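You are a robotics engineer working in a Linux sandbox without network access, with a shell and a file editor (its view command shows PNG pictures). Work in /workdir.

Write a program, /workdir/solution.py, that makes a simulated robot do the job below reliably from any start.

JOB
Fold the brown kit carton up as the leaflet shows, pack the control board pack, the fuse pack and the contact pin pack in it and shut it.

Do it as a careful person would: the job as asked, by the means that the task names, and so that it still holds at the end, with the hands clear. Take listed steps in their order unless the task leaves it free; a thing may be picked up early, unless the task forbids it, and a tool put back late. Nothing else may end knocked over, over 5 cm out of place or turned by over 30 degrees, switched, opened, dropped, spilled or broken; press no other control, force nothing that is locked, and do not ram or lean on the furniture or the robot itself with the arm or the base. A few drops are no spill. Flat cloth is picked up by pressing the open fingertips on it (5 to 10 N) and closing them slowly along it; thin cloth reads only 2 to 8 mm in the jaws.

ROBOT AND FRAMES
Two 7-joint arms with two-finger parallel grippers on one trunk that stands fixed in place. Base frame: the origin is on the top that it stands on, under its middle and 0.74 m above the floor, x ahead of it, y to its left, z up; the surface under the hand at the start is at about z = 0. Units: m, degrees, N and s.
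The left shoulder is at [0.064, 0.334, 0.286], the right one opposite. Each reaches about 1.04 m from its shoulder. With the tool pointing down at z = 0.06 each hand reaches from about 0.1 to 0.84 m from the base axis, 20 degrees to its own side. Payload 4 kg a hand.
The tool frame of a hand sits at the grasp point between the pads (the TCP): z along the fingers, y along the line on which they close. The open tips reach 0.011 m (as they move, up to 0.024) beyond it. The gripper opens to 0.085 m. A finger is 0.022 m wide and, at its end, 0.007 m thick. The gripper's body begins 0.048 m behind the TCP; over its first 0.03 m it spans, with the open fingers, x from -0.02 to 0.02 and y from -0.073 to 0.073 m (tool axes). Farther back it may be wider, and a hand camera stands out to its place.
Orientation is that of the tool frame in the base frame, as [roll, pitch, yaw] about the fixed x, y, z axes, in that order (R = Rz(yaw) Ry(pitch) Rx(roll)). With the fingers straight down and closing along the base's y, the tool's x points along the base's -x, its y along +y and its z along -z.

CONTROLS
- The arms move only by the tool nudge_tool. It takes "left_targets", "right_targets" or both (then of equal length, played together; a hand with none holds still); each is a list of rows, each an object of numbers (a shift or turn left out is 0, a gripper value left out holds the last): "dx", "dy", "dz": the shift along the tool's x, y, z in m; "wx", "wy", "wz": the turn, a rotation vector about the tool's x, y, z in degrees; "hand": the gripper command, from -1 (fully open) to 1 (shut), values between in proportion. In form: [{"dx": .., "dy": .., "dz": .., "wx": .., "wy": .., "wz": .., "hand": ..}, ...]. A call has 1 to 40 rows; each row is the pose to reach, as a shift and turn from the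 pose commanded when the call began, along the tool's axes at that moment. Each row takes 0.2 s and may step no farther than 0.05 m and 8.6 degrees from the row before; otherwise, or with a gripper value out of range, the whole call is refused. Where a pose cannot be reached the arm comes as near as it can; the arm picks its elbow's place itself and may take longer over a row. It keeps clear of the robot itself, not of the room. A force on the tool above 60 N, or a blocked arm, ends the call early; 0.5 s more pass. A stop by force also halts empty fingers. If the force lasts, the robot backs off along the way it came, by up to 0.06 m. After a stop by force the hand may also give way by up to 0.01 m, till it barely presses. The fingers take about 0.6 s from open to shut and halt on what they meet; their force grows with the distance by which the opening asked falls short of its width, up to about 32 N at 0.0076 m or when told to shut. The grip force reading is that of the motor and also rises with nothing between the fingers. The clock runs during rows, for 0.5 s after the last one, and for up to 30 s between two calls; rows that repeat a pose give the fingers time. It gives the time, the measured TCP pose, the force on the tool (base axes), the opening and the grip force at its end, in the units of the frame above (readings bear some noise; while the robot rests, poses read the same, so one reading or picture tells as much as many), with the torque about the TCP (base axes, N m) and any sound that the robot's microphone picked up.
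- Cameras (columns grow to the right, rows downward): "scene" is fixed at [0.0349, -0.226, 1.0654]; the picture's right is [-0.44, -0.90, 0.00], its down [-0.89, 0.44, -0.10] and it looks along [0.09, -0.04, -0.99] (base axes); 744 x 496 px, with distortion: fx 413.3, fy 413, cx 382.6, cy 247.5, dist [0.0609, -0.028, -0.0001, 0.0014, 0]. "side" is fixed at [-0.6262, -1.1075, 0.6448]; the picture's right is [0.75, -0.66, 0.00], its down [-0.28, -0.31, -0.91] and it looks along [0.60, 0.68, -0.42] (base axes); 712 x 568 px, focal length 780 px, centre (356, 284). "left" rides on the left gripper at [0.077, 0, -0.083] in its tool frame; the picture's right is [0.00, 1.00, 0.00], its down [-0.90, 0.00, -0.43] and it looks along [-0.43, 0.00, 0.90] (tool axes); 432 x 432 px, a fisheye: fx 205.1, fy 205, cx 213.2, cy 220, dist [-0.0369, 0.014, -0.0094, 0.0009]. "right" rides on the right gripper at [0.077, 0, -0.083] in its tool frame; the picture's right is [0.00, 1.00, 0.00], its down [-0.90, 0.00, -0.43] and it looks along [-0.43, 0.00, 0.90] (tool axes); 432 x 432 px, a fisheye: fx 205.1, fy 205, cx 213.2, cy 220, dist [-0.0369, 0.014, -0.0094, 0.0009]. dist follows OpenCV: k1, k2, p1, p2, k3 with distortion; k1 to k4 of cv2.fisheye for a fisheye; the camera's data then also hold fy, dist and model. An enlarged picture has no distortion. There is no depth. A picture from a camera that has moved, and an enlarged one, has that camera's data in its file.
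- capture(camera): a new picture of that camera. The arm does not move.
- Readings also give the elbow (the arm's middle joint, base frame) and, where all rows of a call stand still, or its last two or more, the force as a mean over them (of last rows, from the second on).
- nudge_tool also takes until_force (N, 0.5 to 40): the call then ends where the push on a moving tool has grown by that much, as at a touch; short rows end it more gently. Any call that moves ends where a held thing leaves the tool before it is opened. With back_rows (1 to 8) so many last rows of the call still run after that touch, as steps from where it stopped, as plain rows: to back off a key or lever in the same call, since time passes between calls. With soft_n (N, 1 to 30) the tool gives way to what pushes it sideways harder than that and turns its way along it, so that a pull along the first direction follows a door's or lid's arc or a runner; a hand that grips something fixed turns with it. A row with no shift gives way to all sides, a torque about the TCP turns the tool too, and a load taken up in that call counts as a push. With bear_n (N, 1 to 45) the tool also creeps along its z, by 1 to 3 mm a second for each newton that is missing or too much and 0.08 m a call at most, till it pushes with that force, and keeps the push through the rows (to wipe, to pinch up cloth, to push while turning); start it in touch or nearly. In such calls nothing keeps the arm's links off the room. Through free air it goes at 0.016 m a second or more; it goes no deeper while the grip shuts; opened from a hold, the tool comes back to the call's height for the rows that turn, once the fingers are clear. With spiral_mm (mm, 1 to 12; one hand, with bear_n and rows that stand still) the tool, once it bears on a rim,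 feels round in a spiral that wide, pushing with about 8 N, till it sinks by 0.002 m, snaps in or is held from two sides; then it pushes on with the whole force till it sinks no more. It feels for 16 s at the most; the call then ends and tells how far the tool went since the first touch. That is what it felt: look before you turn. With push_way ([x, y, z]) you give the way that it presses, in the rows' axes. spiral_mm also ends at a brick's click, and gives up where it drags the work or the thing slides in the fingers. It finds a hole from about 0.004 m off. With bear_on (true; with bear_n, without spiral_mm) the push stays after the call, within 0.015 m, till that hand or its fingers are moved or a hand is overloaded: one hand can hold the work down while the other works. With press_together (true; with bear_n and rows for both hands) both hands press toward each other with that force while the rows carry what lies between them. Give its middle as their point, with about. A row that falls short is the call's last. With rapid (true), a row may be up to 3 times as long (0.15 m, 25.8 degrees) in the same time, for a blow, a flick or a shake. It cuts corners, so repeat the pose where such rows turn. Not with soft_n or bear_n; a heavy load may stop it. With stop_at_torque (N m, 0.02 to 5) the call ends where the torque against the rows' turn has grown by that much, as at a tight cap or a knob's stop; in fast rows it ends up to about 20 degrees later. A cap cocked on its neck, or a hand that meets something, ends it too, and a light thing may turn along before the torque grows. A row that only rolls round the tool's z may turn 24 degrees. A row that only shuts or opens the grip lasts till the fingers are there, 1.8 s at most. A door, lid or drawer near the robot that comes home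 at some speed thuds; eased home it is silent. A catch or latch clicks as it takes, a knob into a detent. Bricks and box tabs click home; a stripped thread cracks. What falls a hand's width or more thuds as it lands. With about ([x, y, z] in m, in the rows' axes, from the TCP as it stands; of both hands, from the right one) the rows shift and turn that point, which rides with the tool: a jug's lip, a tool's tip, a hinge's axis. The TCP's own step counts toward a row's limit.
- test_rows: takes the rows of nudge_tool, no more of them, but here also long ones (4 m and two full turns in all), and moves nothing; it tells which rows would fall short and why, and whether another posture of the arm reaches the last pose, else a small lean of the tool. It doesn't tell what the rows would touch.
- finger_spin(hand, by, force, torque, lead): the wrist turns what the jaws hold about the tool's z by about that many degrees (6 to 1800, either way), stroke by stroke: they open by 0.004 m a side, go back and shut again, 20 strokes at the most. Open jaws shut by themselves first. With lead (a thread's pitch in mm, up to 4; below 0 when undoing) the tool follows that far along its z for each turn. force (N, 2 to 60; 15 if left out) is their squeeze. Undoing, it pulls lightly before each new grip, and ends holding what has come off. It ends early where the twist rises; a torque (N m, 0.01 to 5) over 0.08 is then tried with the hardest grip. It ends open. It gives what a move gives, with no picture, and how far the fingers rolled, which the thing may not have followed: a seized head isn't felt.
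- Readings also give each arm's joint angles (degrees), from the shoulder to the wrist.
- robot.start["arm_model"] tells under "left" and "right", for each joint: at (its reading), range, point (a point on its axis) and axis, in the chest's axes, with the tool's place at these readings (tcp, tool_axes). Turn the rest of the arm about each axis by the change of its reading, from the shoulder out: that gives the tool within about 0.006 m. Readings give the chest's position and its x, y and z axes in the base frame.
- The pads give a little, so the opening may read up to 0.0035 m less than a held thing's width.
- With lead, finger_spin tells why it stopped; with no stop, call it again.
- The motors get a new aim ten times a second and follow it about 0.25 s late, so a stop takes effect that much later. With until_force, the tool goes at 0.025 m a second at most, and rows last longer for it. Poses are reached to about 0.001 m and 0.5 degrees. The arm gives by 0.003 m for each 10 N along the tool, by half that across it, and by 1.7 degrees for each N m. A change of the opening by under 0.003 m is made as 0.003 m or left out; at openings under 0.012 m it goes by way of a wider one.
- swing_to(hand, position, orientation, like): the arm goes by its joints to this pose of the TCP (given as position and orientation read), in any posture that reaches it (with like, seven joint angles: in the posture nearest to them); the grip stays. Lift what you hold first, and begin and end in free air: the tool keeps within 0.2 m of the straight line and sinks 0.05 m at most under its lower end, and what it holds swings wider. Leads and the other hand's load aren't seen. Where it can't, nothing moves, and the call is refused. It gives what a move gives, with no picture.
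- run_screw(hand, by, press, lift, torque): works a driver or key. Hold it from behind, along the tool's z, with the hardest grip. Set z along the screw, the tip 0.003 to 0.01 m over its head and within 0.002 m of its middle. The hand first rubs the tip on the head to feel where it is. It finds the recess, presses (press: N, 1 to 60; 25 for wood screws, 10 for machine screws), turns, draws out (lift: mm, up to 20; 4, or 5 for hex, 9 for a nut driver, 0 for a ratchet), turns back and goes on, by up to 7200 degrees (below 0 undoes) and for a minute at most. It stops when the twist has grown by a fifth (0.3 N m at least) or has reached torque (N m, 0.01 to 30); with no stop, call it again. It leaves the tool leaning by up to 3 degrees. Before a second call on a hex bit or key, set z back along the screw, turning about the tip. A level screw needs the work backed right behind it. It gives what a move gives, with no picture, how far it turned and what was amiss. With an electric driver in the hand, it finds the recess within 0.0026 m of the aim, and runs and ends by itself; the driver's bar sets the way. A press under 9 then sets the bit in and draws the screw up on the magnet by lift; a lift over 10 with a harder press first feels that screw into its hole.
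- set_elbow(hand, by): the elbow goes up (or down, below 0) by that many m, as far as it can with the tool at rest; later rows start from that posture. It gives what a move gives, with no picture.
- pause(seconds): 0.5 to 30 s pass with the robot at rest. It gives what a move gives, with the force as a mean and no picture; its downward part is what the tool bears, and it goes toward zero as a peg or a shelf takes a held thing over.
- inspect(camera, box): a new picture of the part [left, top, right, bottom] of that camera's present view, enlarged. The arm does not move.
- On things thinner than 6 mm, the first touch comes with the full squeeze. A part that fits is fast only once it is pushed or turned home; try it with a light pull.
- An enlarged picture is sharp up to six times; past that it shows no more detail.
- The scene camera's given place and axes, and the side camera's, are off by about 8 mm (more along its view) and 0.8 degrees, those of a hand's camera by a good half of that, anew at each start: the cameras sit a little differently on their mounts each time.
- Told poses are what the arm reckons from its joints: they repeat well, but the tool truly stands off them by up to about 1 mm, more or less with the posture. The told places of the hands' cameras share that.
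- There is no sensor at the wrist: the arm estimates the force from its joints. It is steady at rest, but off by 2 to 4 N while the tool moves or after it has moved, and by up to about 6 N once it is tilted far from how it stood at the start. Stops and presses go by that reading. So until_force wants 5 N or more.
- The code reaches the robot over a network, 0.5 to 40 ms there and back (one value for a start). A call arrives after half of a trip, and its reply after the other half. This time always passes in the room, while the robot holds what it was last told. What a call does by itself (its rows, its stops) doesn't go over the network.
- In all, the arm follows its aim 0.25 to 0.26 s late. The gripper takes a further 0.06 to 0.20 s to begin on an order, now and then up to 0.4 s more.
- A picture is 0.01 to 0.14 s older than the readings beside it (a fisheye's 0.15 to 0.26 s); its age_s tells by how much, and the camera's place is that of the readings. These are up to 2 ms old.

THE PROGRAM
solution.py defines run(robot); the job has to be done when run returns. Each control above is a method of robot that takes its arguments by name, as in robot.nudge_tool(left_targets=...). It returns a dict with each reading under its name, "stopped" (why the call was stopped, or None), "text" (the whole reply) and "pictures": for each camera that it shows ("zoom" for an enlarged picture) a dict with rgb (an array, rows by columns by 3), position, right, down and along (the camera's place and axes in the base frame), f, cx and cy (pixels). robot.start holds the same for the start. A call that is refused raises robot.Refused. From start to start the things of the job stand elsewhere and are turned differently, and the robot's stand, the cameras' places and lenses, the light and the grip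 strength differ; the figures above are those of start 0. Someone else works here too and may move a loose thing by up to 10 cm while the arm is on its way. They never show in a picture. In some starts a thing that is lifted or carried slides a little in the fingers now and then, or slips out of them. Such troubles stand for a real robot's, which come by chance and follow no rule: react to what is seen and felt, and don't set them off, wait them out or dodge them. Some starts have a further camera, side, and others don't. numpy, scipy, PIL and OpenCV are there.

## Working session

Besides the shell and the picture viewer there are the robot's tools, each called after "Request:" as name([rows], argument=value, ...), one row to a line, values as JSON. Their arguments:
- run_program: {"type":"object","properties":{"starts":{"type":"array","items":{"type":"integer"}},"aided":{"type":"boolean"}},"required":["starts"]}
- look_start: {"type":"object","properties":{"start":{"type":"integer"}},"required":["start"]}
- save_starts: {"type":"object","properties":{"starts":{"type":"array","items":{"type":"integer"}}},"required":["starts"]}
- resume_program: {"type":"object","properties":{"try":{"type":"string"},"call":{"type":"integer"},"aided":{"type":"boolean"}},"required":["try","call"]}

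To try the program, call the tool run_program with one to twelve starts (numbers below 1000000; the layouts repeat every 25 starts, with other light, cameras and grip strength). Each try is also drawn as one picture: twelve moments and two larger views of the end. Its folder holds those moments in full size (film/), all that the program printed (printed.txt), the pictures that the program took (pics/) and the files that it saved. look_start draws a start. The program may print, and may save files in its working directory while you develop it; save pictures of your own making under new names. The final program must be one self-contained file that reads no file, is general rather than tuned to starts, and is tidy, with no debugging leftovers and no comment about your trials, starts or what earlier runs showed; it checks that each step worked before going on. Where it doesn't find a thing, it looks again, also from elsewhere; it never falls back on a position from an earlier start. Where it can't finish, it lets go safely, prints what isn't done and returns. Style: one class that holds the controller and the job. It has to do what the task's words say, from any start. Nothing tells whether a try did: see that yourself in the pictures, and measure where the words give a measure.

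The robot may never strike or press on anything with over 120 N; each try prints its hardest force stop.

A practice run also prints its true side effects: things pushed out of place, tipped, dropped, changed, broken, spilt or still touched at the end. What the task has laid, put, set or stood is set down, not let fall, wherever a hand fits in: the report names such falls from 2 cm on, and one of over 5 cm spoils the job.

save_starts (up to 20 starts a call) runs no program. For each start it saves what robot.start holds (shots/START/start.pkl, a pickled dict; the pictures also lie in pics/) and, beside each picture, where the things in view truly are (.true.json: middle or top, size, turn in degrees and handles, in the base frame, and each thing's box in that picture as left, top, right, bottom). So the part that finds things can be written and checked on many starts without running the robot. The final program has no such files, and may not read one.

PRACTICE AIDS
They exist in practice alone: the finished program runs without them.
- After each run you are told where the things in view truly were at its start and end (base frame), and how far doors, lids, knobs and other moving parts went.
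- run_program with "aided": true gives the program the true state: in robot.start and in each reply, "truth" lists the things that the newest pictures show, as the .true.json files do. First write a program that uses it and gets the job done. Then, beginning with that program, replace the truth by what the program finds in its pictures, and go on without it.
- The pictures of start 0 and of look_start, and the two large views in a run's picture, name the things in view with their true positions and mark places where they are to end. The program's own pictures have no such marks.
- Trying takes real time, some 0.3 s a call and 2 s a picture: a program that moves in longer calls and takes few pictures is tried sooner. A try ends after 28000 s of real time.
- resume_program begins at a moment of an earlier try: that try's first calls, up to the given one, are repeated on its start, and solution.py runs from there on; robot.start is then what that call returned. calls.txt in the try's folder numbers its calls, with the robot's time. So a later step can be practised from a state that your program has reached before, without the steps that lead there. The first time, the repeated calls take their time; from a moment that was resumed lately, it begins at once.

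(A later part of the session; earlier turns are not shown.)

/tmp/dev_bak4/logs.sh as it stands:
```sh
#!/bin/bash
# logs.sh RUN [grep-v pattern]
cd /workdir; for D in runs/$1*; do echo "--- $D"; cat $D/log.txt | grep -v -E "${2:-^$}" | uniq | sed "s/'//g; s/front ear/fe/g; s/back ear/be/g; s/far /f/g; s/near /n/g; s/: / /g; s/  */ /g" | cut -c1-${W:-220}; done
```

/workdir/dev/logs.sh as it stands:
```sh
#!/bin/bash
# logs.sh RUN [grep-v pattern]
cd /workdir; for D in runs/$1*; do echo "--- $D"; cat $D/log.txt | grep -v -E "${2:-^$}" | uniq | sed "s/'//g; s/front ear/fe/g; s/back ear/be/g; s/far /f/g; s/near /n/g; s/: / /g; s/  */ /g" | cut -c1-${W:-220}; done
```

Request:
run_program(starts=[36,26,29,32,34,38,40,30], aided=true)

```text
start 36: the program ran to its end; ended at 391 s after 258 calls; force stops 0; side effects: none; picture: runs/066_start36/film.png
truly, at the start (base frame, m): brown kit carton middle [0.151, -0.158, 0.002], turned 177.0 degrees; control board pack middle [0.262, -0.596, 0.01], turned 170.0 degrees; brown kit carton inside top [0.151, -0.159, 0.003], turned 177.0 degrees; fuse pack middle [0.098, -0.561, 0.009], turned -22.0 degrees; contact pin pack middle [0.071, 0.087, 0.009], turned -2.0 degrees; leaflet middle [0.382, -0.256, 0.133], turned -92.0 degrees; brown kit carton left front ear middle [0.273, -0.062, 0.002], turned to -0.0 degrees (shut 90.0, open 0.0); brown kit carton left lid wing middle [0.245, -0.363, 0.002], turned to 0.0 degrees (shut 90.0, open 0.0); brown kit carton left side middle [0.267, -0.164, 0.002], turned to 0.0 degrees (shut 90.0, open 0.0); brown kit carton wall top middle [0.159, -0.03, 0.002], turned to -0.0 degrees (shut 90.0, open 0.0); brown kit carton inner wall middle [0.16, -0.003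, 0.002], turned to 0.0 degrees (shut 90.0, open 0.0); brown kit carton front wall middle [0.157, -0.057, 0.002], turned to -0.0 degrees (shut 90.0, open 0.0); brown kit carton left back ear middle [0.261, -0.264, 0.002], turned to 0.0 degrees (shut 90.0, open 0.0); brown kit carton lid flap middle [0.135, -0.445, 0.002], turned to 0.0 degrees (shut 90.0, open 0.0); brown kit carton lid middle [0.14, -0.354, 0.002], turned to 0.0 degrees (shut 90.0, open 0.0); clipboard middle [0.46, 0.23, 0.009], turned -87.0 degrees
truly, at the end (base frame, m): brown kit carton middle [0.169, 0.067, 0.002], turned 176.0 degrees; control board pack middle [0.262, -0.596, 0.01], turned 170.0 degrees; brown kit carton inside top [0.169, 0.065, 0.003], turned 176.0 degrees; fuse pack middle [0.098, -0.561, 0.009], turned -22.0 degrees; contact pin pack middle [0.11, -0.688, 0.009], turned -180.0 degrees; brown kit carton left side middle [0.261, 0.06, 0.026], turned to 89.8 degrees (shut 90.0, open 0.0); brown kit carton left front ear middle [0.282, 0.157, 0.026], turned to -30.7 degrees (shut 90.0, open 0.0); brown kit carton right side middle [0.055, 0.075, 0.009], turned to 17.9 degrees (shut 90.0, open 0.0); brown kit carton right front ear middle [0.062, 0.177, 0.009], turned to -0.0 degrees (shut 90.0, open 0.0); brown kit carton front wall middle [0.176, 0.167, 0.002], turned to 0.7 degrees (shut 90.0, open 0.0); brown kit carton wall top middle [0.178, 0.195, 0.002], turned to 0.1 degrees (shut 90.0, open 0.0); brown kit carton inner wall middle [0.18, 0.222, 0.003], turned to 0.0 degrees (shut 90.0, open 0.0); brown kit carton left back ear middle [0.268, -0.037, 0.025], turned to -30.8 degrees (shut 90.0, open 0.0); brown kit carton right back ear middle [0.048, -0.025, 0.008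], turned to -0.9 degrees (shut 90.0, open 0.0); brown kit carton back wall middle [0.162, -0.034, 0.002], turned to 0.1 degrees (shut 90.0, open 0.0); brown kit carton right lid wing middle [0.05, -0.125, 0.002], turned to 0.1 degrees (shut 90.0, open 0.0)
truly, parts that move: brown kit carton left front ear turns from 90 (shut) to 0 (open) degrees: -0 at the start, -61 to -0 on the way, -30.7 at the end; brown kit carton left lid wing turns from 90 (shut) to 0 (open) degrees: 0 at the start, 0 to 0.2 on the way, 0.1 at the end; brown kit carton left side turns from 90 (shut) to 0 (open) degrees: 0 at the start, 0 to 155.4 on the way, 89.8 at the end; brown kit carton wall top turns from 90 (shut) to 0 (open) degrees: -0 at the start, -0 to 0.1 on the way, 0.1 at the end; brown kit carton inner wall turns from 90 (shut) to 0 (open) degrees: 0 at the start, 0 to 0.1 on the way, 0 at the end; brown kit carton front wall turns from 90 (shut) to 0 (open) degrees: -0 at the start, -0 to 0.8 on the way, 0.7 at the end; brown kit carton left back ear turns from 90 (shut) to 0 (open) degrees: 0 at the start, -61 to 0.1 on the way, -30.8 at the end; brown kit carton lid flap turns from 90 (shut) to 0 (open) degrees: 0 at the start, 0 to 0.1 on the way, 0.1 at the end

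start 26: the program ran to its end; ended at 808 s after 498 calls; force stops 0; side effects: none; picture: runs/066_start26/film.png
truly, at the start (base frame, m): brown kit carton middle [0.161, 0.152, 0.002], turned 4.0 degrees; control board pack middle [0.086, 0.583, 0.01], turned 41.0 degrees; brown kit carton inside top [0.16, 0.154, 0.003], turned 4.0 degrees; fuse pack middle [0.269, 0.558, 0.009], turned -89.0 degrees; contact pin pack middle [0.149, -0.259, 0.009], turned -54.0 degrees; brown kit carton right front ear middle [0.284, 0.059, 0.002], turned to -0.0 degrees (shut 90.0, open 0.0); brown kit carton right side middle [0.276, 0.161, 0.002], turned to 0.0 degrees (shut 90.0, open 0.0); brown kit carton inner wall middle [0.173, -0.003, 0.002], turned to 0.0 degrees (shut 90.0, open 0.0); brown kit carton wall top middle [0.171, 0.024, 0.002], turned to -0.0 degrees (shut 90.0, open 0.0); brown kit carton front wall middle [0.168, 0.051, 0.002], turned to -0.0 degrees (shut 90.0, open 0.0); brown kit carton right back ear middle [0.268, 0.261, 0.002], turned to 0.0 degrees (shut 90.0, open 0.0); brown kit carton right lid wing middle [0.25, 0.359, 0.002], turned to 0.0 degrees (shut 90.0, open 0.0); brown kit carton back wall middle [0.153, 0.252, 0.002], turned to -0.0 degrees (shut 90.0, open 0.0); brown kit carton left front ear middle [0.053, 0.041, 0.002], turned to -0.0 degrees (shut 90.0, open 0.0)
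truly, at the end (base frame, m): brown kit carton middle [0.254, -0.094, 0.002], turned 13.0 degrees; control board pack middle [0.086, 0.583, 0.01], turned 41.0 degrees; brown kit carton inside top [0.253, -0.092, 0.003], turned 13.0 degrees; fuse pack middle [0.269, 0.558, 0.009], turned -89.0 degrees; contact pin pack middle [0.26, 0.693, 0.009], turned -1.0 degrees; brown kit carton wall top middle [0.27, -0.165, 0.049], turned to 94.6 degrees (shut 90.0, open 0.0); brown kit carton inner wall middle [0.269, -0.162, 0.025], turned to 84.5 degrees (shut 90.0, open 0.0); brown kit carton front wall middle [0.271, -0.169, 0.026], turned to 89.4 degrees (shut 90.0, open 0.0); brown kit carton left front ear middle [0.209, -0.179, 0.026], turned to 89.6 degrees (shut 90.0, open 0.0); brown kit carton right front ear middle [0.331, -0.151, 0.026], turned to 89.6 degrees (shut 90.0, open 0.0); brown kit carton lid middle [0.21, 0.098, 0.002], turned to 0.6 degrees (shut 90.0, open 0.0); brown kit carton back wall middle [0.231, 0.005, 0.002], turned to -0.7 degrees (shut 90.0, open 0.0); brown kit carton left back ear middle [0.174, -0.034, 0.026], turned to 83.8 degrees (shut 90.0, open 0.0); brown kit carton right back ear middle [0.3, -0.005, 0.026], turned to 83.3 degrees (shut 90.0, open 0.0); brown kit carton left side middle [0.164, -0.114, 0.026], turned to 89.8 degrees (shut 90.0, open 0.0); brown kit carton right side middle [0.343, -0.073, 0.026], turned to 89.8 degrees (shut 90.0, open 0.0)
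truly, parts that move: brown kit carton right front ear turns from 90 (shut) to 0 (open) degrees: -0 at the start, -57.6 to 145.2 on the way, 89.6 at the end; brown kit carton right side turns from 90 (shut) to 0 (open) degrees: 0 at the start, 0 to 154.4 on the way, 89.8 at the end; brown kit carton inner wall turns from 90 (shut) to 0 (open) degrees: 0 at the start, 0 to 112.8 on the way, 84.5 at the end; brown kit carton wall top turns from 90 (shut) to 0 (open) degrees: -0 at the start, -0 to 95 on the way, 94.6 at the end; brown kit carton front wall turns from 90 (shut) to 0 (open) degrees: -0 at the start, -0.2 to 89.5 on the way, 89.4 at the end; brown kit carton right back ear turns from 90 (shut) to 0 (open) degrees: 0 at the start, -57.5 to 146.3 on the way, 83.3 at the end; brown kit carton right lid wing turns from 90 (shut) to 0 (open) degrees: 0 at the start, 0 to 0.7 on the way, 0.7 at the end; brown kit carton back wall turns from 90 (shut) to 0 (open) degrees: -0 at the start, -4.7 to 2.5 on the way, -0.7 at the end

start 29: the program ran to its end; ended at 916 s after 545 calls; force stops 1, the hardest at 66 N; side effects: none; picture: runs/066_start29/film.png
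truly, at the start (base frame, m): brown kit carton middle [0.196, 0.115, 0.002], turned -168.0 degrees; control board pack middle [0.173, -0.288, 0.01], turned 99.0 degrees; brown kit carton inside top [0.196, 0.114, 0.003], turned -168.0 degrees; fuse pack middle [0.02, -0.162, 0.009], turned -122.0 degrees; contact pin pack middle [0.188, 0.455, 0.009], turned 101.0 degrees; leaflet middle [0.468, 0.193, 0.133], turned -94.0 degrees; brown kit carton left lid wing middle [0.341, -0.057, 0.002], turned to 0.0 degrees (shut 90.0, open 0.0); brown kit carton left front ear middle [0.287, 0.24, 0.002], turned to -0.0 degrees (shut 90.0, open 0.0); brown kit carton left back ear middle [0.33, 0.042, 0.002], turned to 0.0 degrees (shut 90.0, open 0.0); brown kit carton left side middle [0.309, 0.14, 0.002], turned to 0.0 degrees (shut 90.0, open 0.0); brown kit carton lid middle [0.238, -0.076, 0.002], turned to 0.0 degrees (shut 90.0, open 0.0); brown kit carton lid flap middle [0.257, -0.165, 0.002], turned to 0.0 degrees (shut 90.0, open 0.0); brown kit carton back wall middle [0.218, 0.017, 0.002], turned to -0.0 degrees (shut 90.0, open 0.0); tape dispenser middle [0.53, -0.33, 0.036], turned -80.0 degrees; brown kit carton wall top middle [0.169, 0.241, 0.002], turned to -0.0 degrees (shut 90.0, open 0.0); brown kit carton inner wall middle [0.163, 0.267, 0.002], turned to 0.0 degrees (shut 90.0, open 0.0)
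truly, at the end (base frame, m): brown kit carton middle [0.233, 0.153, 0.002], turned -178.0 degrees; control board pack middle [0.319, -0.42, 0.01], turned 90.0 degrees; brown kit carton inside top [0.233, 0.152, 0.003], turned -178.0 degrees; fuse pack middle [0.23, 0.6, 0.009], turned 0.0 degrees; contact pin pack middle [0.188, 0.455, 0.009], turned 101.0 degrees; brown kit carton left back ear middle [0.301, 0.079, 0.026], turned to 84.3 degrees (shut 90.0, open 0.0); brown kit carton wall top middle [0.231, 0.227, 0.05], turned to 81.6 degrees (shut 90.0, open 0.0); brown kit carton back wall middle [0.236, 0.057, 0.015], turned to 34.9 degrees (shut 90.0, open 0.0); brown kit carton right back ear middle [0.17, 0.075, 0.026], turned to 83.8 degrees (shut 90.0, open 0.0); brown kit carton left side middle [0.325, 0.156, 0.026], turned to 88.7 degrees (shut 90.0, open 0.0); brown kit carton inner wall middle [0.231, 0.223, 0.027], turned to 97.5 degrees (shut 90.0, open 0.0); brown kit carton right side middle [0.141, 0.151, 0.026], turned to 88.8 degrees (shut 90.0, open 0.0); brown kit carton front wall middle [0.231, 0.23, 0.026], turned to 89.5 degrees (shut 90.0, open 0.0); brown kit carton left front ear middle [0.294, 0.228, 0.026], turned to 89.7 degrees (shut 90.0, open 0.0); brown kit carton lid middle [0.238, -0.032, 0.046], turned to -21.5 degrees (shut 90.0, open 0.0); brown kit carton left lid wing middle [0.326, -0.029, 0.064], turned to 86.7 degrees (shut 90.0, open 0.0)
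truly, parts that move: brown kit carton left lid wing turns from 90 (shut) to 0 (open) degrees: 0 at the start, 0 to 147.9 on the way, 86.7 at the end; brown kit carton left front ear turns from 90 (shut) to 0 (open) degrees: -0 at the start, -59.8 to 144.6 on the way, 89.7 at the end; brown kit carton left back ear turns from 90 (shut) to 0 (open) degrees: 0 at the start, -59.8 to 146.1 on the way, 84.3 at the end; brown kit carton left side turns from 90 (shut) to 0 (open) degrees: 0 at the start, 0 to 155.1 on the way, 88.7 at the end; brown kit carton lid turns from 90 (shut) to 0 (open) degrees: 0 at the start, -21.7 to 3.9 on the way, -21.5 at the end; brown kit carton lid flap turns from 90 (shut) to 0 (open) degrees: 0 at the start, 0 to 88.9 on the way, 50.5 at the end; brown kit carton back wall turns from 90 (shut) to 0 (open) degrees: -0 at the start, -4.9 to 90.8 on the way, 34.9 at the end; brown kit carton wall top turns from 90 (shut) to 0 (open) degrees: -0 at the start, -0 to 82 on the way, 81.6 at the end

start 32: the program ran to its end; ended at 844 s after 498 calls; force stops 0; side effects: none; picture: runs/066_start32/film.png
truly, at the start (base frame, m): brown kit carton middle [0.193, -0.024, 0.002], turned -37.0 degrees; control board pack middle [0.249, 0.299, 0.01], turned -21.0 degrees; brown kit carton inside top [0.194, -0.022, 0.003], turned -37.0 degrees; fuse pack middle [0.076, 0.202, 0.009], turned -173.0 degrees; contact pin pack middle [0.249, -0.275, 0.009], turned -34.0 degrees; brown kit carton lid flap middle [0.367, 0.204, 0.002], turned to 0.0 degrees (shut 90.0, open 0.0); brown kit carton lid middle [0.312, 0.132, 0.002], turned to -0.0 degrees (shut 90.0, open 0.0); brown kit carton right lid wing middle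 [0.398, 0.071, 0.002], turned to 0.0 degrees (shut 90.0, open 0.0); brown kit carton right back ear middle [0.346, -0.014, 0.002], turned to 0.0 degrees (shut 90.0, open 0.0); brown kit carton right side middle [0.285, -0.094, 0.002], turned to 0.0 degrees (shut 90.0, open 0.0); brown kit carton left lid wing middle [0.23, 0.199, 0.002], turned to 0.0 degrees (shut 90.0, open 0.0); brown kit carton back wall middle [0.254, 0.056, 0.002], turned to -0.0 degrees (shut 90.0, open 0.0); brown kit carton right front ear middle [0.223, -0.175, 0.002], turned to -0.0 degrees (shut 90.0, open 0.0); brown kit carton left back ear middle [0.162, 0.126, 0.002], turned to 0.0 degrees (shut 90.0, open 0.0); brown kit carton front wall middle [0.132, -0.104, 0.002], turned to -0.0 degrees (shut 90.0, open 0.0); brown kit carton wall top middle [0.115, -0.126, 0.002], turned to -0.0 degrees (shut 90.0, open 0.0)
truly, at the end (base frame, m): brown kit carton middle [0.245, -0.084, 0.002], turned -3.0 degrees; control board pack middle [0.21, -0.099, 0.013], turned -93.0 degrees; brown kit carton inside top [0.245, -0.082, 0.003], turned -3.0 degrees; fuse pack middle [0.28, -0.041, 0.012], turned -2.0 degrees; contact pin pack middle [0.282, -0.108, 0.012], turned 87.0 degrees; brown kit carton lid middle [0.245, -0.077, 0.049], turned to 93.2 degrees (shut 90.0, open 0.0); brown kit carton wall top middle [0.241, -0.157, 0.05], turned to 82.0 degrees (shut 90.0, open 0.0); brown kit carton back wall middle [0.249, -0.006, 0.026], turned to 87.4 degrees (shut 90.0, open 0.0); brown kit carton right front ear middle [0.304, -0.16, 0.026], turned to 89.6 degrees (shut 90.0, open 0.0); brown kit carton front wall middle [0.241, -0.16, 0.026], turned to 89.5 degrees (shut 90.0, open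 0.0); brown kit carton inner wall middle [0.242, -0.153, 0.027], turned to 97.1 degrees (shut 90.0, open 0.0); brown kit carton lid flap middle [0.242, -0.149, 0.028], turned to 86.5 degrees (shut 90.0, open 0.0); brown kit carton right back ear middle [0.313, -0.014, 0.026], turned to 89.7 degrees (shut 90.0, open 0.0); brown kit carton right lid wing middle [0.333, -0.084, 0.03], turned to 87.7 degrees (shut 90.0, open 0.0); brown kit carton right side middle [0.337, -0.088, 0.026], turned to 89.3 degrees (shut 90.0, open 0.0); brown kit carton left back ear middle [0.184, -0.007, 0.026], turned to 89.7 degrees (shut 90.0, open 0.0)
truly, parts that move: brown kit carton lid flap turns from 90 (shut) to 0 (open) degrees: 0 at the start, 0 to 104.3 on the way, 86.5 at the end; brown kit carton lid turns from 90 (shut) to 0 (open) degrees: -0 at the start, -2.7 to 93.2 on the way, 93.2 at the end; brown kit carton right lid wing turns from 90 (shut) to 0 (open) degrees: 0 at the start, 0 to 147.6 on the way, 87.7 at the end; brown kit carton right back ear turns from 90 (shut) to 0 (open) degrees: 0 at the start, -55.6 to 146.1 on the way, 89.7 at the end; brown kit carton right side turns from 90 (shut) to 0 (open) degrees: 0 at the start, 0 to 153.9 on the way, 89.3 at the end; brown kit carton left lid wing turns from 90 (shut) to 0 (open) degrees: 0 at the start, 0 to 148.7 on the way, 87.7 at the end; brown kit carton back wall turns from 90 (shut) to 0 (open) degrees: -0 at the start, -0.5 to 90.5 on the way, 87.4 at the end; brown kit carton right front ear turns from 90 (shut) to 0 (open) degrees: -0 at the start, -55.6 to 144.3 on the way, 89.6 at the end

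start 34: the program ran to its end; ended at 746 s after 445 calls; force stops 1, the hardest at 60 N; side effects: none; picture: runs/066_start34/film.png
truly, at the start (base frame, m): brown kit carton middle [0.247, -0.14, 0.002], turned 1.0 degrees; control board pack middle [0.272, 0.276, 0.01], turned 76.0 degrees; brown kit carton inside top [0.247, -0.138, 0.003], turned 1.0 degrees; fuse pack middle [0.078, 0.138, 0.009], turned -92.0 degrees; contact pin pack middle [0.254, -0.38, 0.009], turned -10.0 degrees; brown kit carton right front ear middle [0.365, -0.24, 0.002], turned to -0.0 degrees (shut 90.0, open 0.0); brown kit carton inner wall middle [0.251, -0.295, 0.002], turned to 0.0 degrees (shut 90.0, open 0.0); brown kit carton wall top middle [0.25, -0.268, 0.002], turned to -0.0 degrees (shut 90.0, open 0.0); brown kit carton front wall middle [0.25, -0.241, 0.002], turned to -0.0 degrees (shut 90.0, open 0.0); brown kit carton right side middle [0.363, -0.137, 0.002], turned to 0.0 degrees (shut 90.0, open 0.0); brown kit carton right lid wing middle [0.348, 0.062, 0.002], turned to 0.0 degrees (shut 90.0, open 0.0); brown kit carton right back ear middle [0.36, -0.037, 0.002], turned to 0.0 degrees (shut 90.0, open 0.0); brown kit carton left front ear middle [0.134, -0.245, 0.002], turned to -0.0 degrees (shut 90.0, open 0.0); brown kit carton lid middle [0.242, 0.056, 0.002], turned to 0.0 degrees (shut 90.0, open 0.0); brown kit carton back wall middle [0.245, -0.039, 0.002], turned to -0.0 degrees (shut 90.0, open 0.0); brown kit carton lid flap middle [0.24, 0.147, 0.002], turned to 0.0 degrees (shut 90.0, open 0.0)
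truly, at the end (base frame, m): brown kit carton middle [0.271, -0.131, 0.002], turned 7.0 degrees; control board pack middle [0.272, 0.276, 0.01], turned 76.0 degrees; brown kit carton inside top [0.271, -0.129, 0.003], turned 7.0 degrees; fuse pack middle [0.319, 0.42, 0.009], turned -180.0 degrees; contact pin pack middle [0.291, -0.48, 0.009], turned 0.0 degrees; brown kit carton inner wall middle [0.283, -0.232, 0.045], turned to 58.6 degrees (shut 90.0, open 0.0); brown kit carton wall top middle [0.285, -0.25, 0.028], turned to 55.3 degrees (shut 90.0, open 0.0); brown kit carton right front ear middle [0.342, -0.2, 0.026], turned to 84.0 degrees (shut 90.0, open 0.0); brown kit carton left front ear middle [0.217, -0.215, 0.026], turned to 82.5 degrees (shut 90.0, open 0.0); brown kit carton front wall middle [0.283, -0.228, 0.013], turned to 28.0 degrees (shut 90.0, open 0.0); brown kit carton lid middle [0.248, 0.064, 0.002], turned to 0.1 degrees (shut 90.0, open 0.0); brown kit carton back wall middle [0.26, -0.031, 0.002], turned to -0.1 degrees (shut 90.0, open 0.0); brown kit carton left back ear middle [0.197, -0.062, 0.026], turned to 82.0 degrees (shut 90.0, open 0.0); brown kit carton right back ear middle [0.327, -0.048, 0.026], turned to 83.2 degrees (shut 90.0, open 0.0); brown kit carton right side middle [0.363, -0.121, 0.026], turned to 89.0 degrees (shut 90.0, open 0.0); brown kit carton left side middle [0.18, -0.142, 0.026], turned to 88.4 degrees (shut 90.0, open 0.0)
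truly, parts that move: brown kit carton right front ear turns from 90 (shut) to 0 (open) degrees: -0 at the start, -50.5 to 144.9 on the way, 84 at the end; brown kit carton inner wall turns from 90 (shut) to 0 (open) degrees: 0 at the start, 0 to 101.4 on the way, 58.6 at the end; brown kit carton wall top turns from 90 (shut) to 0 (open) degrees: -0 at the start, -0 to 97.6 on the way, 55.3 at the end; brown kit carton front wall turns from 90 (shut) to 0 (open) degrees: -0 at the start, -4 to 90.5 on the way, 28 at the end; brown kit carton right side turns from 90 (shut) to 0 (open) degrees: 0 at the start, 0 to 152.4 on the way, 89 at the end; brown kit carton right lid wing turns from 90 (shut) to 0 (open) degrees: 0 at the start, 0 to 1 on the way, 0.9 at the end; brown kit carton right back ear turns from 90 (shut) to 0 (open) degrees: 0 at the start, -50.4 to 145.8 on the way, 83.2 at the end; brown kit carton left front ear turns from 90 (shut) to 0 (open) degrees: -0 at the start, -53.4 to 143.2 on the way, 82.5 at the end

start 38: the program ran to its end; ended at 512 s after 314 calls; force stops 0; side effects: kit inner is still touched; picture: runs/066_start38/film.png
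truly, at the start (base frame, m): brown kit carton middle [0.077, -0.156, 0.002], turned 170.0 degrees; control board pack middle [0.238, -0.563, 0.01], turned -148.0 degrees; brown kit carton inside top [0.077, -0.158, 0.003], turned 170.0 degrees; fuse pack middle [0.132, -0.721, 0.009], turned -96.0 degrees; contact pin pack middle [0.173, 0.132, 0.009], turned 113.0 degrees; tape dispenser middle [0.53, -0.73, 0.036], turned -80.0 degrees; leaflet middle [0.48, -0.316, 0.133], turned -87.0 degrees; brown kit carton left front ear middle [0.208, -0.074, 0.002], turned to -0.0 degrees (shut 90.0, open 0.0); brown kit carton left side middle [0.191, -0.175, 0.002], turned to 0.0 degrees (shut 90.0, open 0.0)
truly, at the end (base frame, m): brown kit carton middle [0.389, 0.212, 0.299], turned -131.0 degrees; control board pack middle [0.238, -0.563, 0.01], turned -148.0 degrees; brown kit carton inside top [0.391, 0.211, 0.298], turned -131.0 degrees; fuse pack middle [0.132, -0.721, 0.009], turned -96.0 degrees; contact pin pack middle [0.259, -0.78, 0.009], turned 0.0 degrees; brown kit carton inner wall middle [0.359, 0.248, 0.446], turned to 25.8 degrees (shut 90.0, open 0.0); brown kit carton wall top middle [0.359, 0.246, 0.419], turned to -2.3 degrees (shut 90.0, open 0.0); brown kit carton front wall middle [0.367, 0.238, 0.394], turned to -4.7 degrees (shut 90.0, open 0.0); brown kit carton right front ear middle [0.35, 0.166, 0.383], turned to 84.8 degrees (shut 90.0, open 0.0); brown kit carton left front ear middle [0.435, 0.263, 0.377], turned to 83.7 degrees (shut 90.0, open 0.0); brown kit carton right side middle [0.345, 0.127, 0.311], turned to 84.2 degrees (shut 90.0, open 0.0); brown kit carton left side middle [0.468, 0.268, 0.303], turned to 85.1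 degrees (shut 90.0, open 0.0); brown kit carton right back ear middle [0.38, 0.127, 0.239], turned to 82.8 degrees (shut 90.0, open 0.0); brown kit carton left back ear middle [0.468, 0.228, 0.232], turned to 83.5 degrees (shut 90.0, open 0.0); brown kit carton back wall middle [0.413, 0.185, 0.205], turned to 9.0 degrees (shut 90.0, open 0.0); leaflet middle [0.553, -0.308, 0.133], turned -90.0 degrees
truly, parts that move: brown kit carton left front ear turns from 90 (shut) to 0 (open) degrees: -0 at the start, -57.3 to 146.3 on the way, 83.7 at the end; brown kit carton left side turns from 90 (shut) to 0 (open) degrees: 0 at the start, 0 to 154.3 on the way, 85.1 at the end; brown kit carton left back ear turns from 90 (shut) to 0 (open) degrees: 0 at the start, -57.2 to 146.8 on the way, 83.5 at the end; brown kit carton back wall turns from 90 (shut) to 0 (open) degrees: -0 at the start, -0.4 to 25.5 on the way, 9 at the end; brown kit carton front wall turns from 90 (shut) to 0 (open) degrees: -0 at the start, -4.7 to 3.7 on the way, -4.7 at the end; brown kit carton wall top turns from 90 (shut) to 0 (open) degrees: -0 at the start, -2.3 to 11.5 on the way, -2.3 at the end; brown kit carton left lid wing turns from 90 (shut) to 0 (open) degrees: 0 at the start, 0 to 0.6 on the way, 0.5 at the end; brown kit carton right side turns from 90 (shut) to 0 (open) degrees: 0 at the start, 0 to 152.7 on the way, 84.2 at the end

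start 40: the program ran to its end; ended at 365 s after 221 calls; force stops 0; side effects: none; picture: runs/066_start40/film.png
truly, at the start (base frame, m): brown kit carton middle [0.126, 0.147, 0.002], turned -4.0 degrees; control board pack middle [-0.014, 0.607, 0.01], turned -58.0 degrees; brown kit carton inside top [0.127, 0.148, 0.003], turned -4.0 degrees; fuse pack middle [0.195, 0.646, 0.009], turned 156.0 degrees; contact pin pack middle [0.024, -0.116, 0.009], turned -30.0 degrees; brown kit carton right front ear middle [0.234, 0.036, 0.002], turned to -0.0 degrees (shut 90.0, open 0.0); brown kit carton right side middle [0.242, 0.138, 0.002], turned to 0.0 degrees (shut 90.0, open 0.0); brown kit carton wall top middle [0.117, 0.019, 0.002], turned to -0.0 degrees (shut 90.0, open 0.0); brown kit carton front wall middle [0.119, 0.046, 0.002], turned to -0.0 degrees (shut 90.0, open 0.0); brown kit carton right back ear middle [0.249, 0.238, 0.002], turned to 0.0 degrees (shut 90.0, open 0.0); brown kit carton inner wall middle [0.115, -0.008, 0.002], turned to 0.0 degrees (shut 90.0, open 0.0); brown kit carton right lid wing middle [0.246, 0.338, 0.002], turned to 0.0 degrees (shut 90.0, open 0.0)
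truly, at the end (base frame, m): brown kit carton middle [0.15, -0.071, 0.002], turned 0.0 degrees; control board pack middle [-0.014, 0.607, 0.01], turned -58.0 degrees; brown kit carton inside top [0.15, -0.07, 0.003], turned 0.0 degrees; fuse pack middle [0.195, 0.646, 0.009], turned 156.0 degrees; contact pin pack middle [0.23, 0.54, 0.009], turned 89.0 degrees; brown kit carton right side middle [0.242, -0.072, 0.026], turned to 89.1 degrees (shut 90.0, open 0.0); brown kit carton right front ear middle [0.254, -0.171, 0.025], turned to -26.6 degrees (shut 90.0, open 0.0); brown kit carton left side middle [0.035, -0.071, 0.008], turned to 16.3 degrees (shut 90.0, open 0.0); brown kit carton left front ear middle [0.035, -0.173, 0.008], turned to -0.0 degrees (shut 90.0, open 0.0); brown kit carton front wall middle [0.149, -0.172, 0.002], turned to 0.2 degrees (shut 90.0, open 0.0); brown kit carton wall top middle [0.149, -0.2, 0.002], turned to 0.0 degrees (shut 90.0, open 0.0); brown kit carton inner wall middle [0.149, -0.226, 0.002], turned to -0.0 degrees (shut 90.0, open 0.0); brown kit carton right back ear middle [0.254, 0.025, 0.025], turned to -26.6 degrees (shut 90.0, open 0.0); brown kit carton left back ear middle [0.035, 0.029, 0.008], turned to -1.1 degrees (shut 90.0, open 0.0); brown kit carton back wall middle [0.15, 0.029, 0.002], turned to 0.0 degrees (shut 90.0, open 0.0); brown kit carton lid middle [0.151, 0.125, 0.002], turned to -0.1 degrees (shut 90.0, open 0.0)
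truly, parts that move: brown kit carton right front ear turns from 90 (shut) to 0 (open) degrees: -0 at the start, -54.6 to -0 on the way, -26.6 at the end; brown kit carton right side turns from 90 (shut) to 0 (open) degrees: 0 at the start, 0 to 153.5 on the way, 89.1 at the end; brown kit carton wall top turns from 90 (shut) to 0 (open) degrees: -0 at the start, -0 to 0.1 on the way, 0 at the end; brown kit carton front wall turns from 90 (shut) to 0 (open) degrees: -0 at the start, -0 to 0.2 on the way, 0.2 at the end; brown kit carton right back ear turns from 90 (shut) to 0 (open) degrees: 0 at the start, -54.5 to 0.1 on the way, -26.6 at the end; brown kit carton inner wall turns from 90 (shut) to 0 (open) degrees: 0 at the start, 0 to 0 on the way, -0 at the end; brown kit carton right lid wing turns from 90 (shut) to 0 (open) degrees: 0 at the start, 0 to 0.2 on the way, 0.2 at the end; brown kit carton back wall turns from 90 (shut) to 0 (open) degrees: -0 at the start, -0 to 0.1 on the way, 0 at the end

start 30: the program ran to its end; ended at 778 s after 478 calls; force stops 0; side effects: none; picture: runs/066_start30/film.png
truly, at the start (base frame, m): brown kit carton middle [0.224, -0.134, 0.002], turned -3.0 degrees; control board pack middle [0.197, 0.263, 0.01], turned 39.0 degrees; brown kit carton inside top [0.224, -0.132, 0.003], turned -3.0 degrees; fuse pack middle [0.318, 0.268, 0.009], turned -61.0 degrees; contact pin pack middle [0.278, -0.442, 0.009], turned 5.0 degrees; brown kit carton right lid wing middle [0.34, 0.059, 0.002], turned to 0.0 degrees (shut 90.0, open 0.0); brown kit carton right back ear middle [0.344, -0.04, 0.002], turned to 0.0 degrees (shut 90.0, open 0.0); brown kit carton right front ear middle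 [0.333, -0.243, 0.002], turned to -0.0 degrees (shut 90.0, open 0.0); brown kit carton lid middle [0.234, 0.062, 0.002], turned to 0.0 degrees (shut 90.0, open 0.0); brown kit carton lid flap middle [0.239, 0.153, 0.002], turned to 0.0 degrees (shut 90.0, open 0.0); brown kit carton right side middle [0.339, -0.14, 0.002], turned to 0.0 degrees (shut 90.0, open 0.0); brown kit carton inner wall middle [0.215, -0.289, 0.002], turned to 0.0 degrees (shut 90.0, open 0.0); brown kit carton wall top middle [0.217, -0.262, 0.002], turned to -0.0 degrees (shut 90.0, open 0.0); brown kit carton back wall middle [0.229, -0.034, 0.002], turned to -0.0 degrees (shut 90.0, open 0.0); brown kit carton front wall middle [0.218, -0.235, 0.002], turned to -0.0 degrees (shut 90.0, open 0.0); brown kit carton left lid wing middle [0.129, 0.071, 0.002], turned to 0.0 degrees (shut 90.0, open 0.0)
truly, at the end (base frame, m): brown kit carton middle [0.242, -0.095, 0.002], turned 0.0 degrees; control board pack middle [0.319, 0.418, 0.01], turned -90.0 degrees; brown kit carton inside top [0.242, -0.093, 0.003], turned 0.0 degrees; fuse pack middle [0.291, -0.57, 0.009], turned -180.0 degrees; contact pin pack middle [0.278, -0.442, 0.009], turned 5.0 degrees; brown kit carton wall top middle [0.241, -0.168, 0.049], turned to 94.7 degrees (shut 90.0, open 0.0); brown kit carton inner wall middle [0.242, -0.164, 0.025], turned to 84.5 degrees (shut 90.0, open 0.0); brown kit carton front wall middle [0.241, -0.172, 0.026], turned to 89.4 degrees (shut 90.0, open 0.0); brown kit carton left front ear middle [0.179, -0.168, 0.026], turned to 89.6 degrees (shut 90.0, open 0.0); brown kit carton right front ear middle [0.304, -0.168, 0.026], turned to 89.6 degrees (shut 90.0, open 0.0); brown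 kit carton lid middle [0.243, 0.102, 0.002], turned to 0.8 degrees (shut 90.0, open 0.0); brown kit carton back wall middle [0.242, 0.006, 0.002], turned to -1.0 degrees (shut 90.0, open 0.0); brown kit carton left back ear middle [0.177, -0.019, 0.026], turned to 84.8 degrees (shut 90.0, open 0.0); brown kit carton right back ear middle [0.307, -0.019, 0.026], turned to 83.7 degrees (shut 90.0, open 0.0); brown kit carton left side middle [0.15, -0.094, 0.026], turned to 89.8 degrees (shut 90.0, open 0.0); brown kit carton right side middle [0.333, -0.095, 0.026], turned to 89.8 degrees (shut 90.0, open 0.0)
truly, parts that move: brown kit carton right lid wing turns from 90 (shut) to 0 (open) degrees: 0 at the start, 0 to 0.6 on the way, 0.6 at the end; brown kit carton right back ear turns from 90 (shut) to 0 (open) degrees: 0 at the start, -53.2 to 145.2 on the way, 83.7 at the end; brown kit carton right front ear turns from 90 (shut) to 0 (open) degrees: -0 at the start, -53.3 to 144.7 on the way, 89.6 at the end; brown kit carton lid turns from 90 (shut) to 0 (open) degrees: 0 at the start, -0.2 to 3.8 on the way, 0.8 at the end; brown kit carton lid flap turns from 90 (shut) to 0 (open) degrees: 0 at the start, 0 to 0 on the way, -0 at the end; brown kit carton right side turns from 90 (shut) to 0 (open) degrees: 0 at the start, 0 to 153.2 on the way, 89.8 at the end; brown kit carton inner wall turns from 90 (shut) to 0 (open) degrees: 0 at the start, 0 to 109.9 on the way, 84.5 at the end; brown kit carton wall top turns from 90 (shut) to 0 (open) degrees: -0 at the start, -0 to 95 on the way, 94.7 at the end
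```

```bash
cd /workdir; W=150 dev/logs.sh 066_start36 'REFUSED' | sed -n 8,48p; W=170 dev/logs.sh 066_start38 'REFUSED' | tail -22
```

```text
#65 t137 c23 == fside l 0.1 -0.0 v c0.5 pin -0.06,0.00 0.4 0.4 v c2.4
#90 t190 c26 track [0.147 0.068] 0 err [-1.5 2.2] 0.1 {fside (91, 90), ffe (-33, -31), fbe (-28, -31)} 
#90 t190 c31 station nside [0.165 0.075] 0 
#103 t211 c33 == nside r -0.1 0.0 v c0.7 pin 0.06,-0.04 -0.4 -0.4 v c2.3
#111 t223 c33 track [0.161 0.071] -1 err [-1.3 2.2] -0.3 
#116 t226 c33 track [0.161 0.071] -1 err [-0.4 2.6] -0.1 
 w r [-147.9 -44.9 4.8] lag [-4.7 0.1 -0.1] F [-9. -1. 0.] 0 [13, 0, 0]
 w r [-147.3 -44.8 8.6] lag [-4.6 0.2 -0.3] F [-7. -0. 1.] 0 [17, 0, 0]
 w r [-146. -44.7 11.8] lag [-4.2 0.3 -1.1] F [-7. -1. 1.] 0 [21, 0, 0]
 w r [-144.5 -44.5 15.3] lag [-4. 0.4 -1.5] F [-8. -1. -1.] 0 [26, 0, 0]
 w r [-142.6 -44.6 19. ] lag [-3.9 0.4 -1.5] F [-5. -0. 0.] 0 [31, 0, 0]
 w r [-140.8 -44.7 22.3] lag [-4.1 0.3 -1.7] F [-6. -0. -2.] 0 [35, 0, 0]
 w r [-140.2 -43.9 25.2] lag [-5.9 1.1 -2.1] F [-8. -2. -3.] 0 [36, 0, 0]
 w r [-139.6 -44. 26. ] lag [-8. 0.9 -4.3] F [-12. -4. -8.] 0 [37, 0, 0]
 w r [-139.2 -43.2 29.4] lag [-10.4 1.7 -3.6] F [-15. 0. -6.] 0 [38, 0, -1]
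 w r [-130.7 -44.8 34.4] lag [-5.6 0.2 -0.9] F [2. 1. 2.] 0 [20, 0, -1]
 w r [-121.3 -44.9 37.2] lag [ 0. 0.1 -0.1] F [ 1. 1. -1.] 0 [15, 0, -1]
 w r [-117.7 -44.6 38.7] lag [-0.1 0.4 -0.2] F [0. 0. 0.] 0 [15, 0, -1]
 w r [-114. -44.4 40.2] lag [-0.3 0.6 0.1] F [1. 0. 1.] 0 [15, 0, -1]
 w r [-110.5 -45. 41.3] lag [-0.8 -0. 0.4] F [ 0. -0. -0.] 0 [15, 0, -1]
 w r [-105.9 -45. 41.7] lag [-0.3 0. 0.4] F [-0. 1. 0.] 0 [15, 0, -1]
 w r [-101.8 -44.7 41.3] lag [-0.3 0.3 0.1] F [-1. 1. 1.] 0 [15, 0, -1]
 w r [-97.4 -44.8 40.3] lag [ 0.1 0.2 -0.5] F [-1. 1. -1.] 0 [15, 0, -1]
 w r [-93.7 -44.8 39.6] lag [-0.2 0.2 -0.2] F [0. 2. 0.] 0 [15, 0, -1]
 w r [-89.7 -44.8 38.9] lag [-0.1 0.2 0.4] F [0. 0. 1.] 0 [15, 0, -1]
 w r [-85.7 -45. 36.6] lag [ 0.2 0. -0.2] F [0. 0. 1.] 0 [15, 0, -1]
 w r [-82.8 -45. 34.4] lag [-0.4 -0. -0.3] F [1. 0. 0.] 0 [15, 0, -1]
 w r [-79.6 -44.8 32.5] lag [-0.5 0.2 0.2] F [ 2. 0. -0.] 0 [15, 0, -1]
 w r [-76.1 -45.2 29.5] lag [ 0. -0.2 -0. ] F [-0. 2. -0.] 0 [15, 0, -1]
 w r [-73.5 -44.5 25.9] lag [-0.1 0.5 -0.5] F [ 1. -0. 2.] 0 [15, 0, -1]
 w r [-71.3 -45.3 23. ] lag [-0.2 -0.3 -0.1] F [ 2. -1. 1.] 0 [15, 0, -1]
 w r [-69.2 -45.3 20. ] lag [-0.1 -0.3 0.5] F [-0. 0. -0.] 0 [15, 0, -1]
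 w r [-67.5 -45.2 15.9] lag [-0. -0.2 0.1] F [2. 1. 0.] 0 [15, 0, -1]
#180 t266 c34 BADVISION track [0.162 0.071] -1 err [-0.5 1.7] 0.1 {nside (12, 15), nfe (-32, 0), nbe (-32, -1)} 
#180 t266 c34 == nside r -0.1 0.0 v c0.7
#183 t269 c35 track [0.162 0.071] -1 err [-0.8 2.7] 0.0 
#193 t295 c35 BADVISION track [0.166 0.068] -2 err [-0.6 2.2] -0.2 {nside (15, 17), nfe (-32, 0), nbe (-32, -1)} 
#193 t295 c36 == nside r -0.1 0.0 v c0.6 pin 0.06,-0.04 -0.4 -0.4 v c2.2
#210 t321 c37 BADVISION track [0.165 0.069] -2 err [-0.4 1.6] 0.1 {nside (13, 18), nfe (-32, 0), nbe (-32, -1)} 
#210 t321 c38 == nside r -0.1 0.0 v c0.6
#220 t341 c38 BADVISION track [0.166 0.069] -2 err [-0.8 0.7] 0.1 {nside (17, 18), nfe (-32, 0), nbe (-32, -1)} 
#221 t407 c44 moved6 [ 0.242 -0.09 ] -1 err [-0.9 1.2] -0.6 {nfe (83, 85)} 
#221 t407 c45 == nbe l 0.0 0.0 v c1.6 pin 0.03,-0.04 -0.4 -0.4 v c0.9
#227 t416 c46 track [ 0.242 -0.089] -1 err [-0.4 2.5] 0.2 
#238 t436 c46 track [ 0.242 -0.089] -1 err [-0.2 2. ] 0.4 {nbe (85, 84)} 
#239 t436 c47 == inner l -0.0 -0.1 u c0.4 pin 0.00,0.09 -0.2 0.2 v c0.3
#248 t449 c47 track [ 0.242 -0.089] -1 err [-1. 2.8] -0.2 
#253 t453 c47 track [ 0.242 -0.089] -1 err [-0.9 3.2] -0.1 
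#263 t474 c48 track [ 0.241 -0.09 ] -1 err [-0.8 1.8] -0.1 {inner (43, 51)} 
#263 t474 c48 == inner l 0.0 0.0 v c0.7
 w l [ -0.3 -153.2 9.3] lag [-0.3 -0.1 0.1] F [-1. 0. 2.] 60 [0, 3, 51]
 w l [ 0.3 -130.2 28. ] lag [ 0.3 -0.1 0.3] F [-1. -1. 1.] 60 [0, 3, 52]
 w l [ -0.3 -108.2 36.5] lag [-0.3 -0.3 0.1] F [-1. -3. 2.] 60 [0, 6, 77]
 w l [ 0.2 -131.4 22.4] lag [ 0.1 -0.3 -0.1] F [-0. -1. 2.] 12 [0, 6, 78]
 w l [ 0. -132.1 22.6] lag [-0.1 -0.9 0.2] F [-1. -4. 2.] 3 [0, 8, 82]
 #278 nudge_tool [left hand out of reach, approached as fas the arm can row 6 (row 6 the arm would meet the other arm; short by 0.002 m and 3.0 degrees), the left forearm
 #278 t489 c48 l tip [ 0.1 -127.4 20.6] lag [0. 0. 0.] F [-1. -4. 19.] w 0.0029 SHORT
#278 t489 c48 TROUBLE a hand was stopped on its way
#288 t506 c56 TRACK FAILED the carton is not to be seen
#288 t506 c56 BADVISION moved9 [0.39 0.212] 42 err [-142.8 -308.9] -50.8 {front (1, -5), inner (43, 26), back (0, 9), lid (0, 5)} shots6
#288 t506 c57 station inner [0.195 0.075] 0 
Stopped, since no hand can draw the carton to where there is room. Not done folding the inner, folding the front, folding the rim, folding the flap, folding the nwing, fo
#290 t512 c57 END
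```

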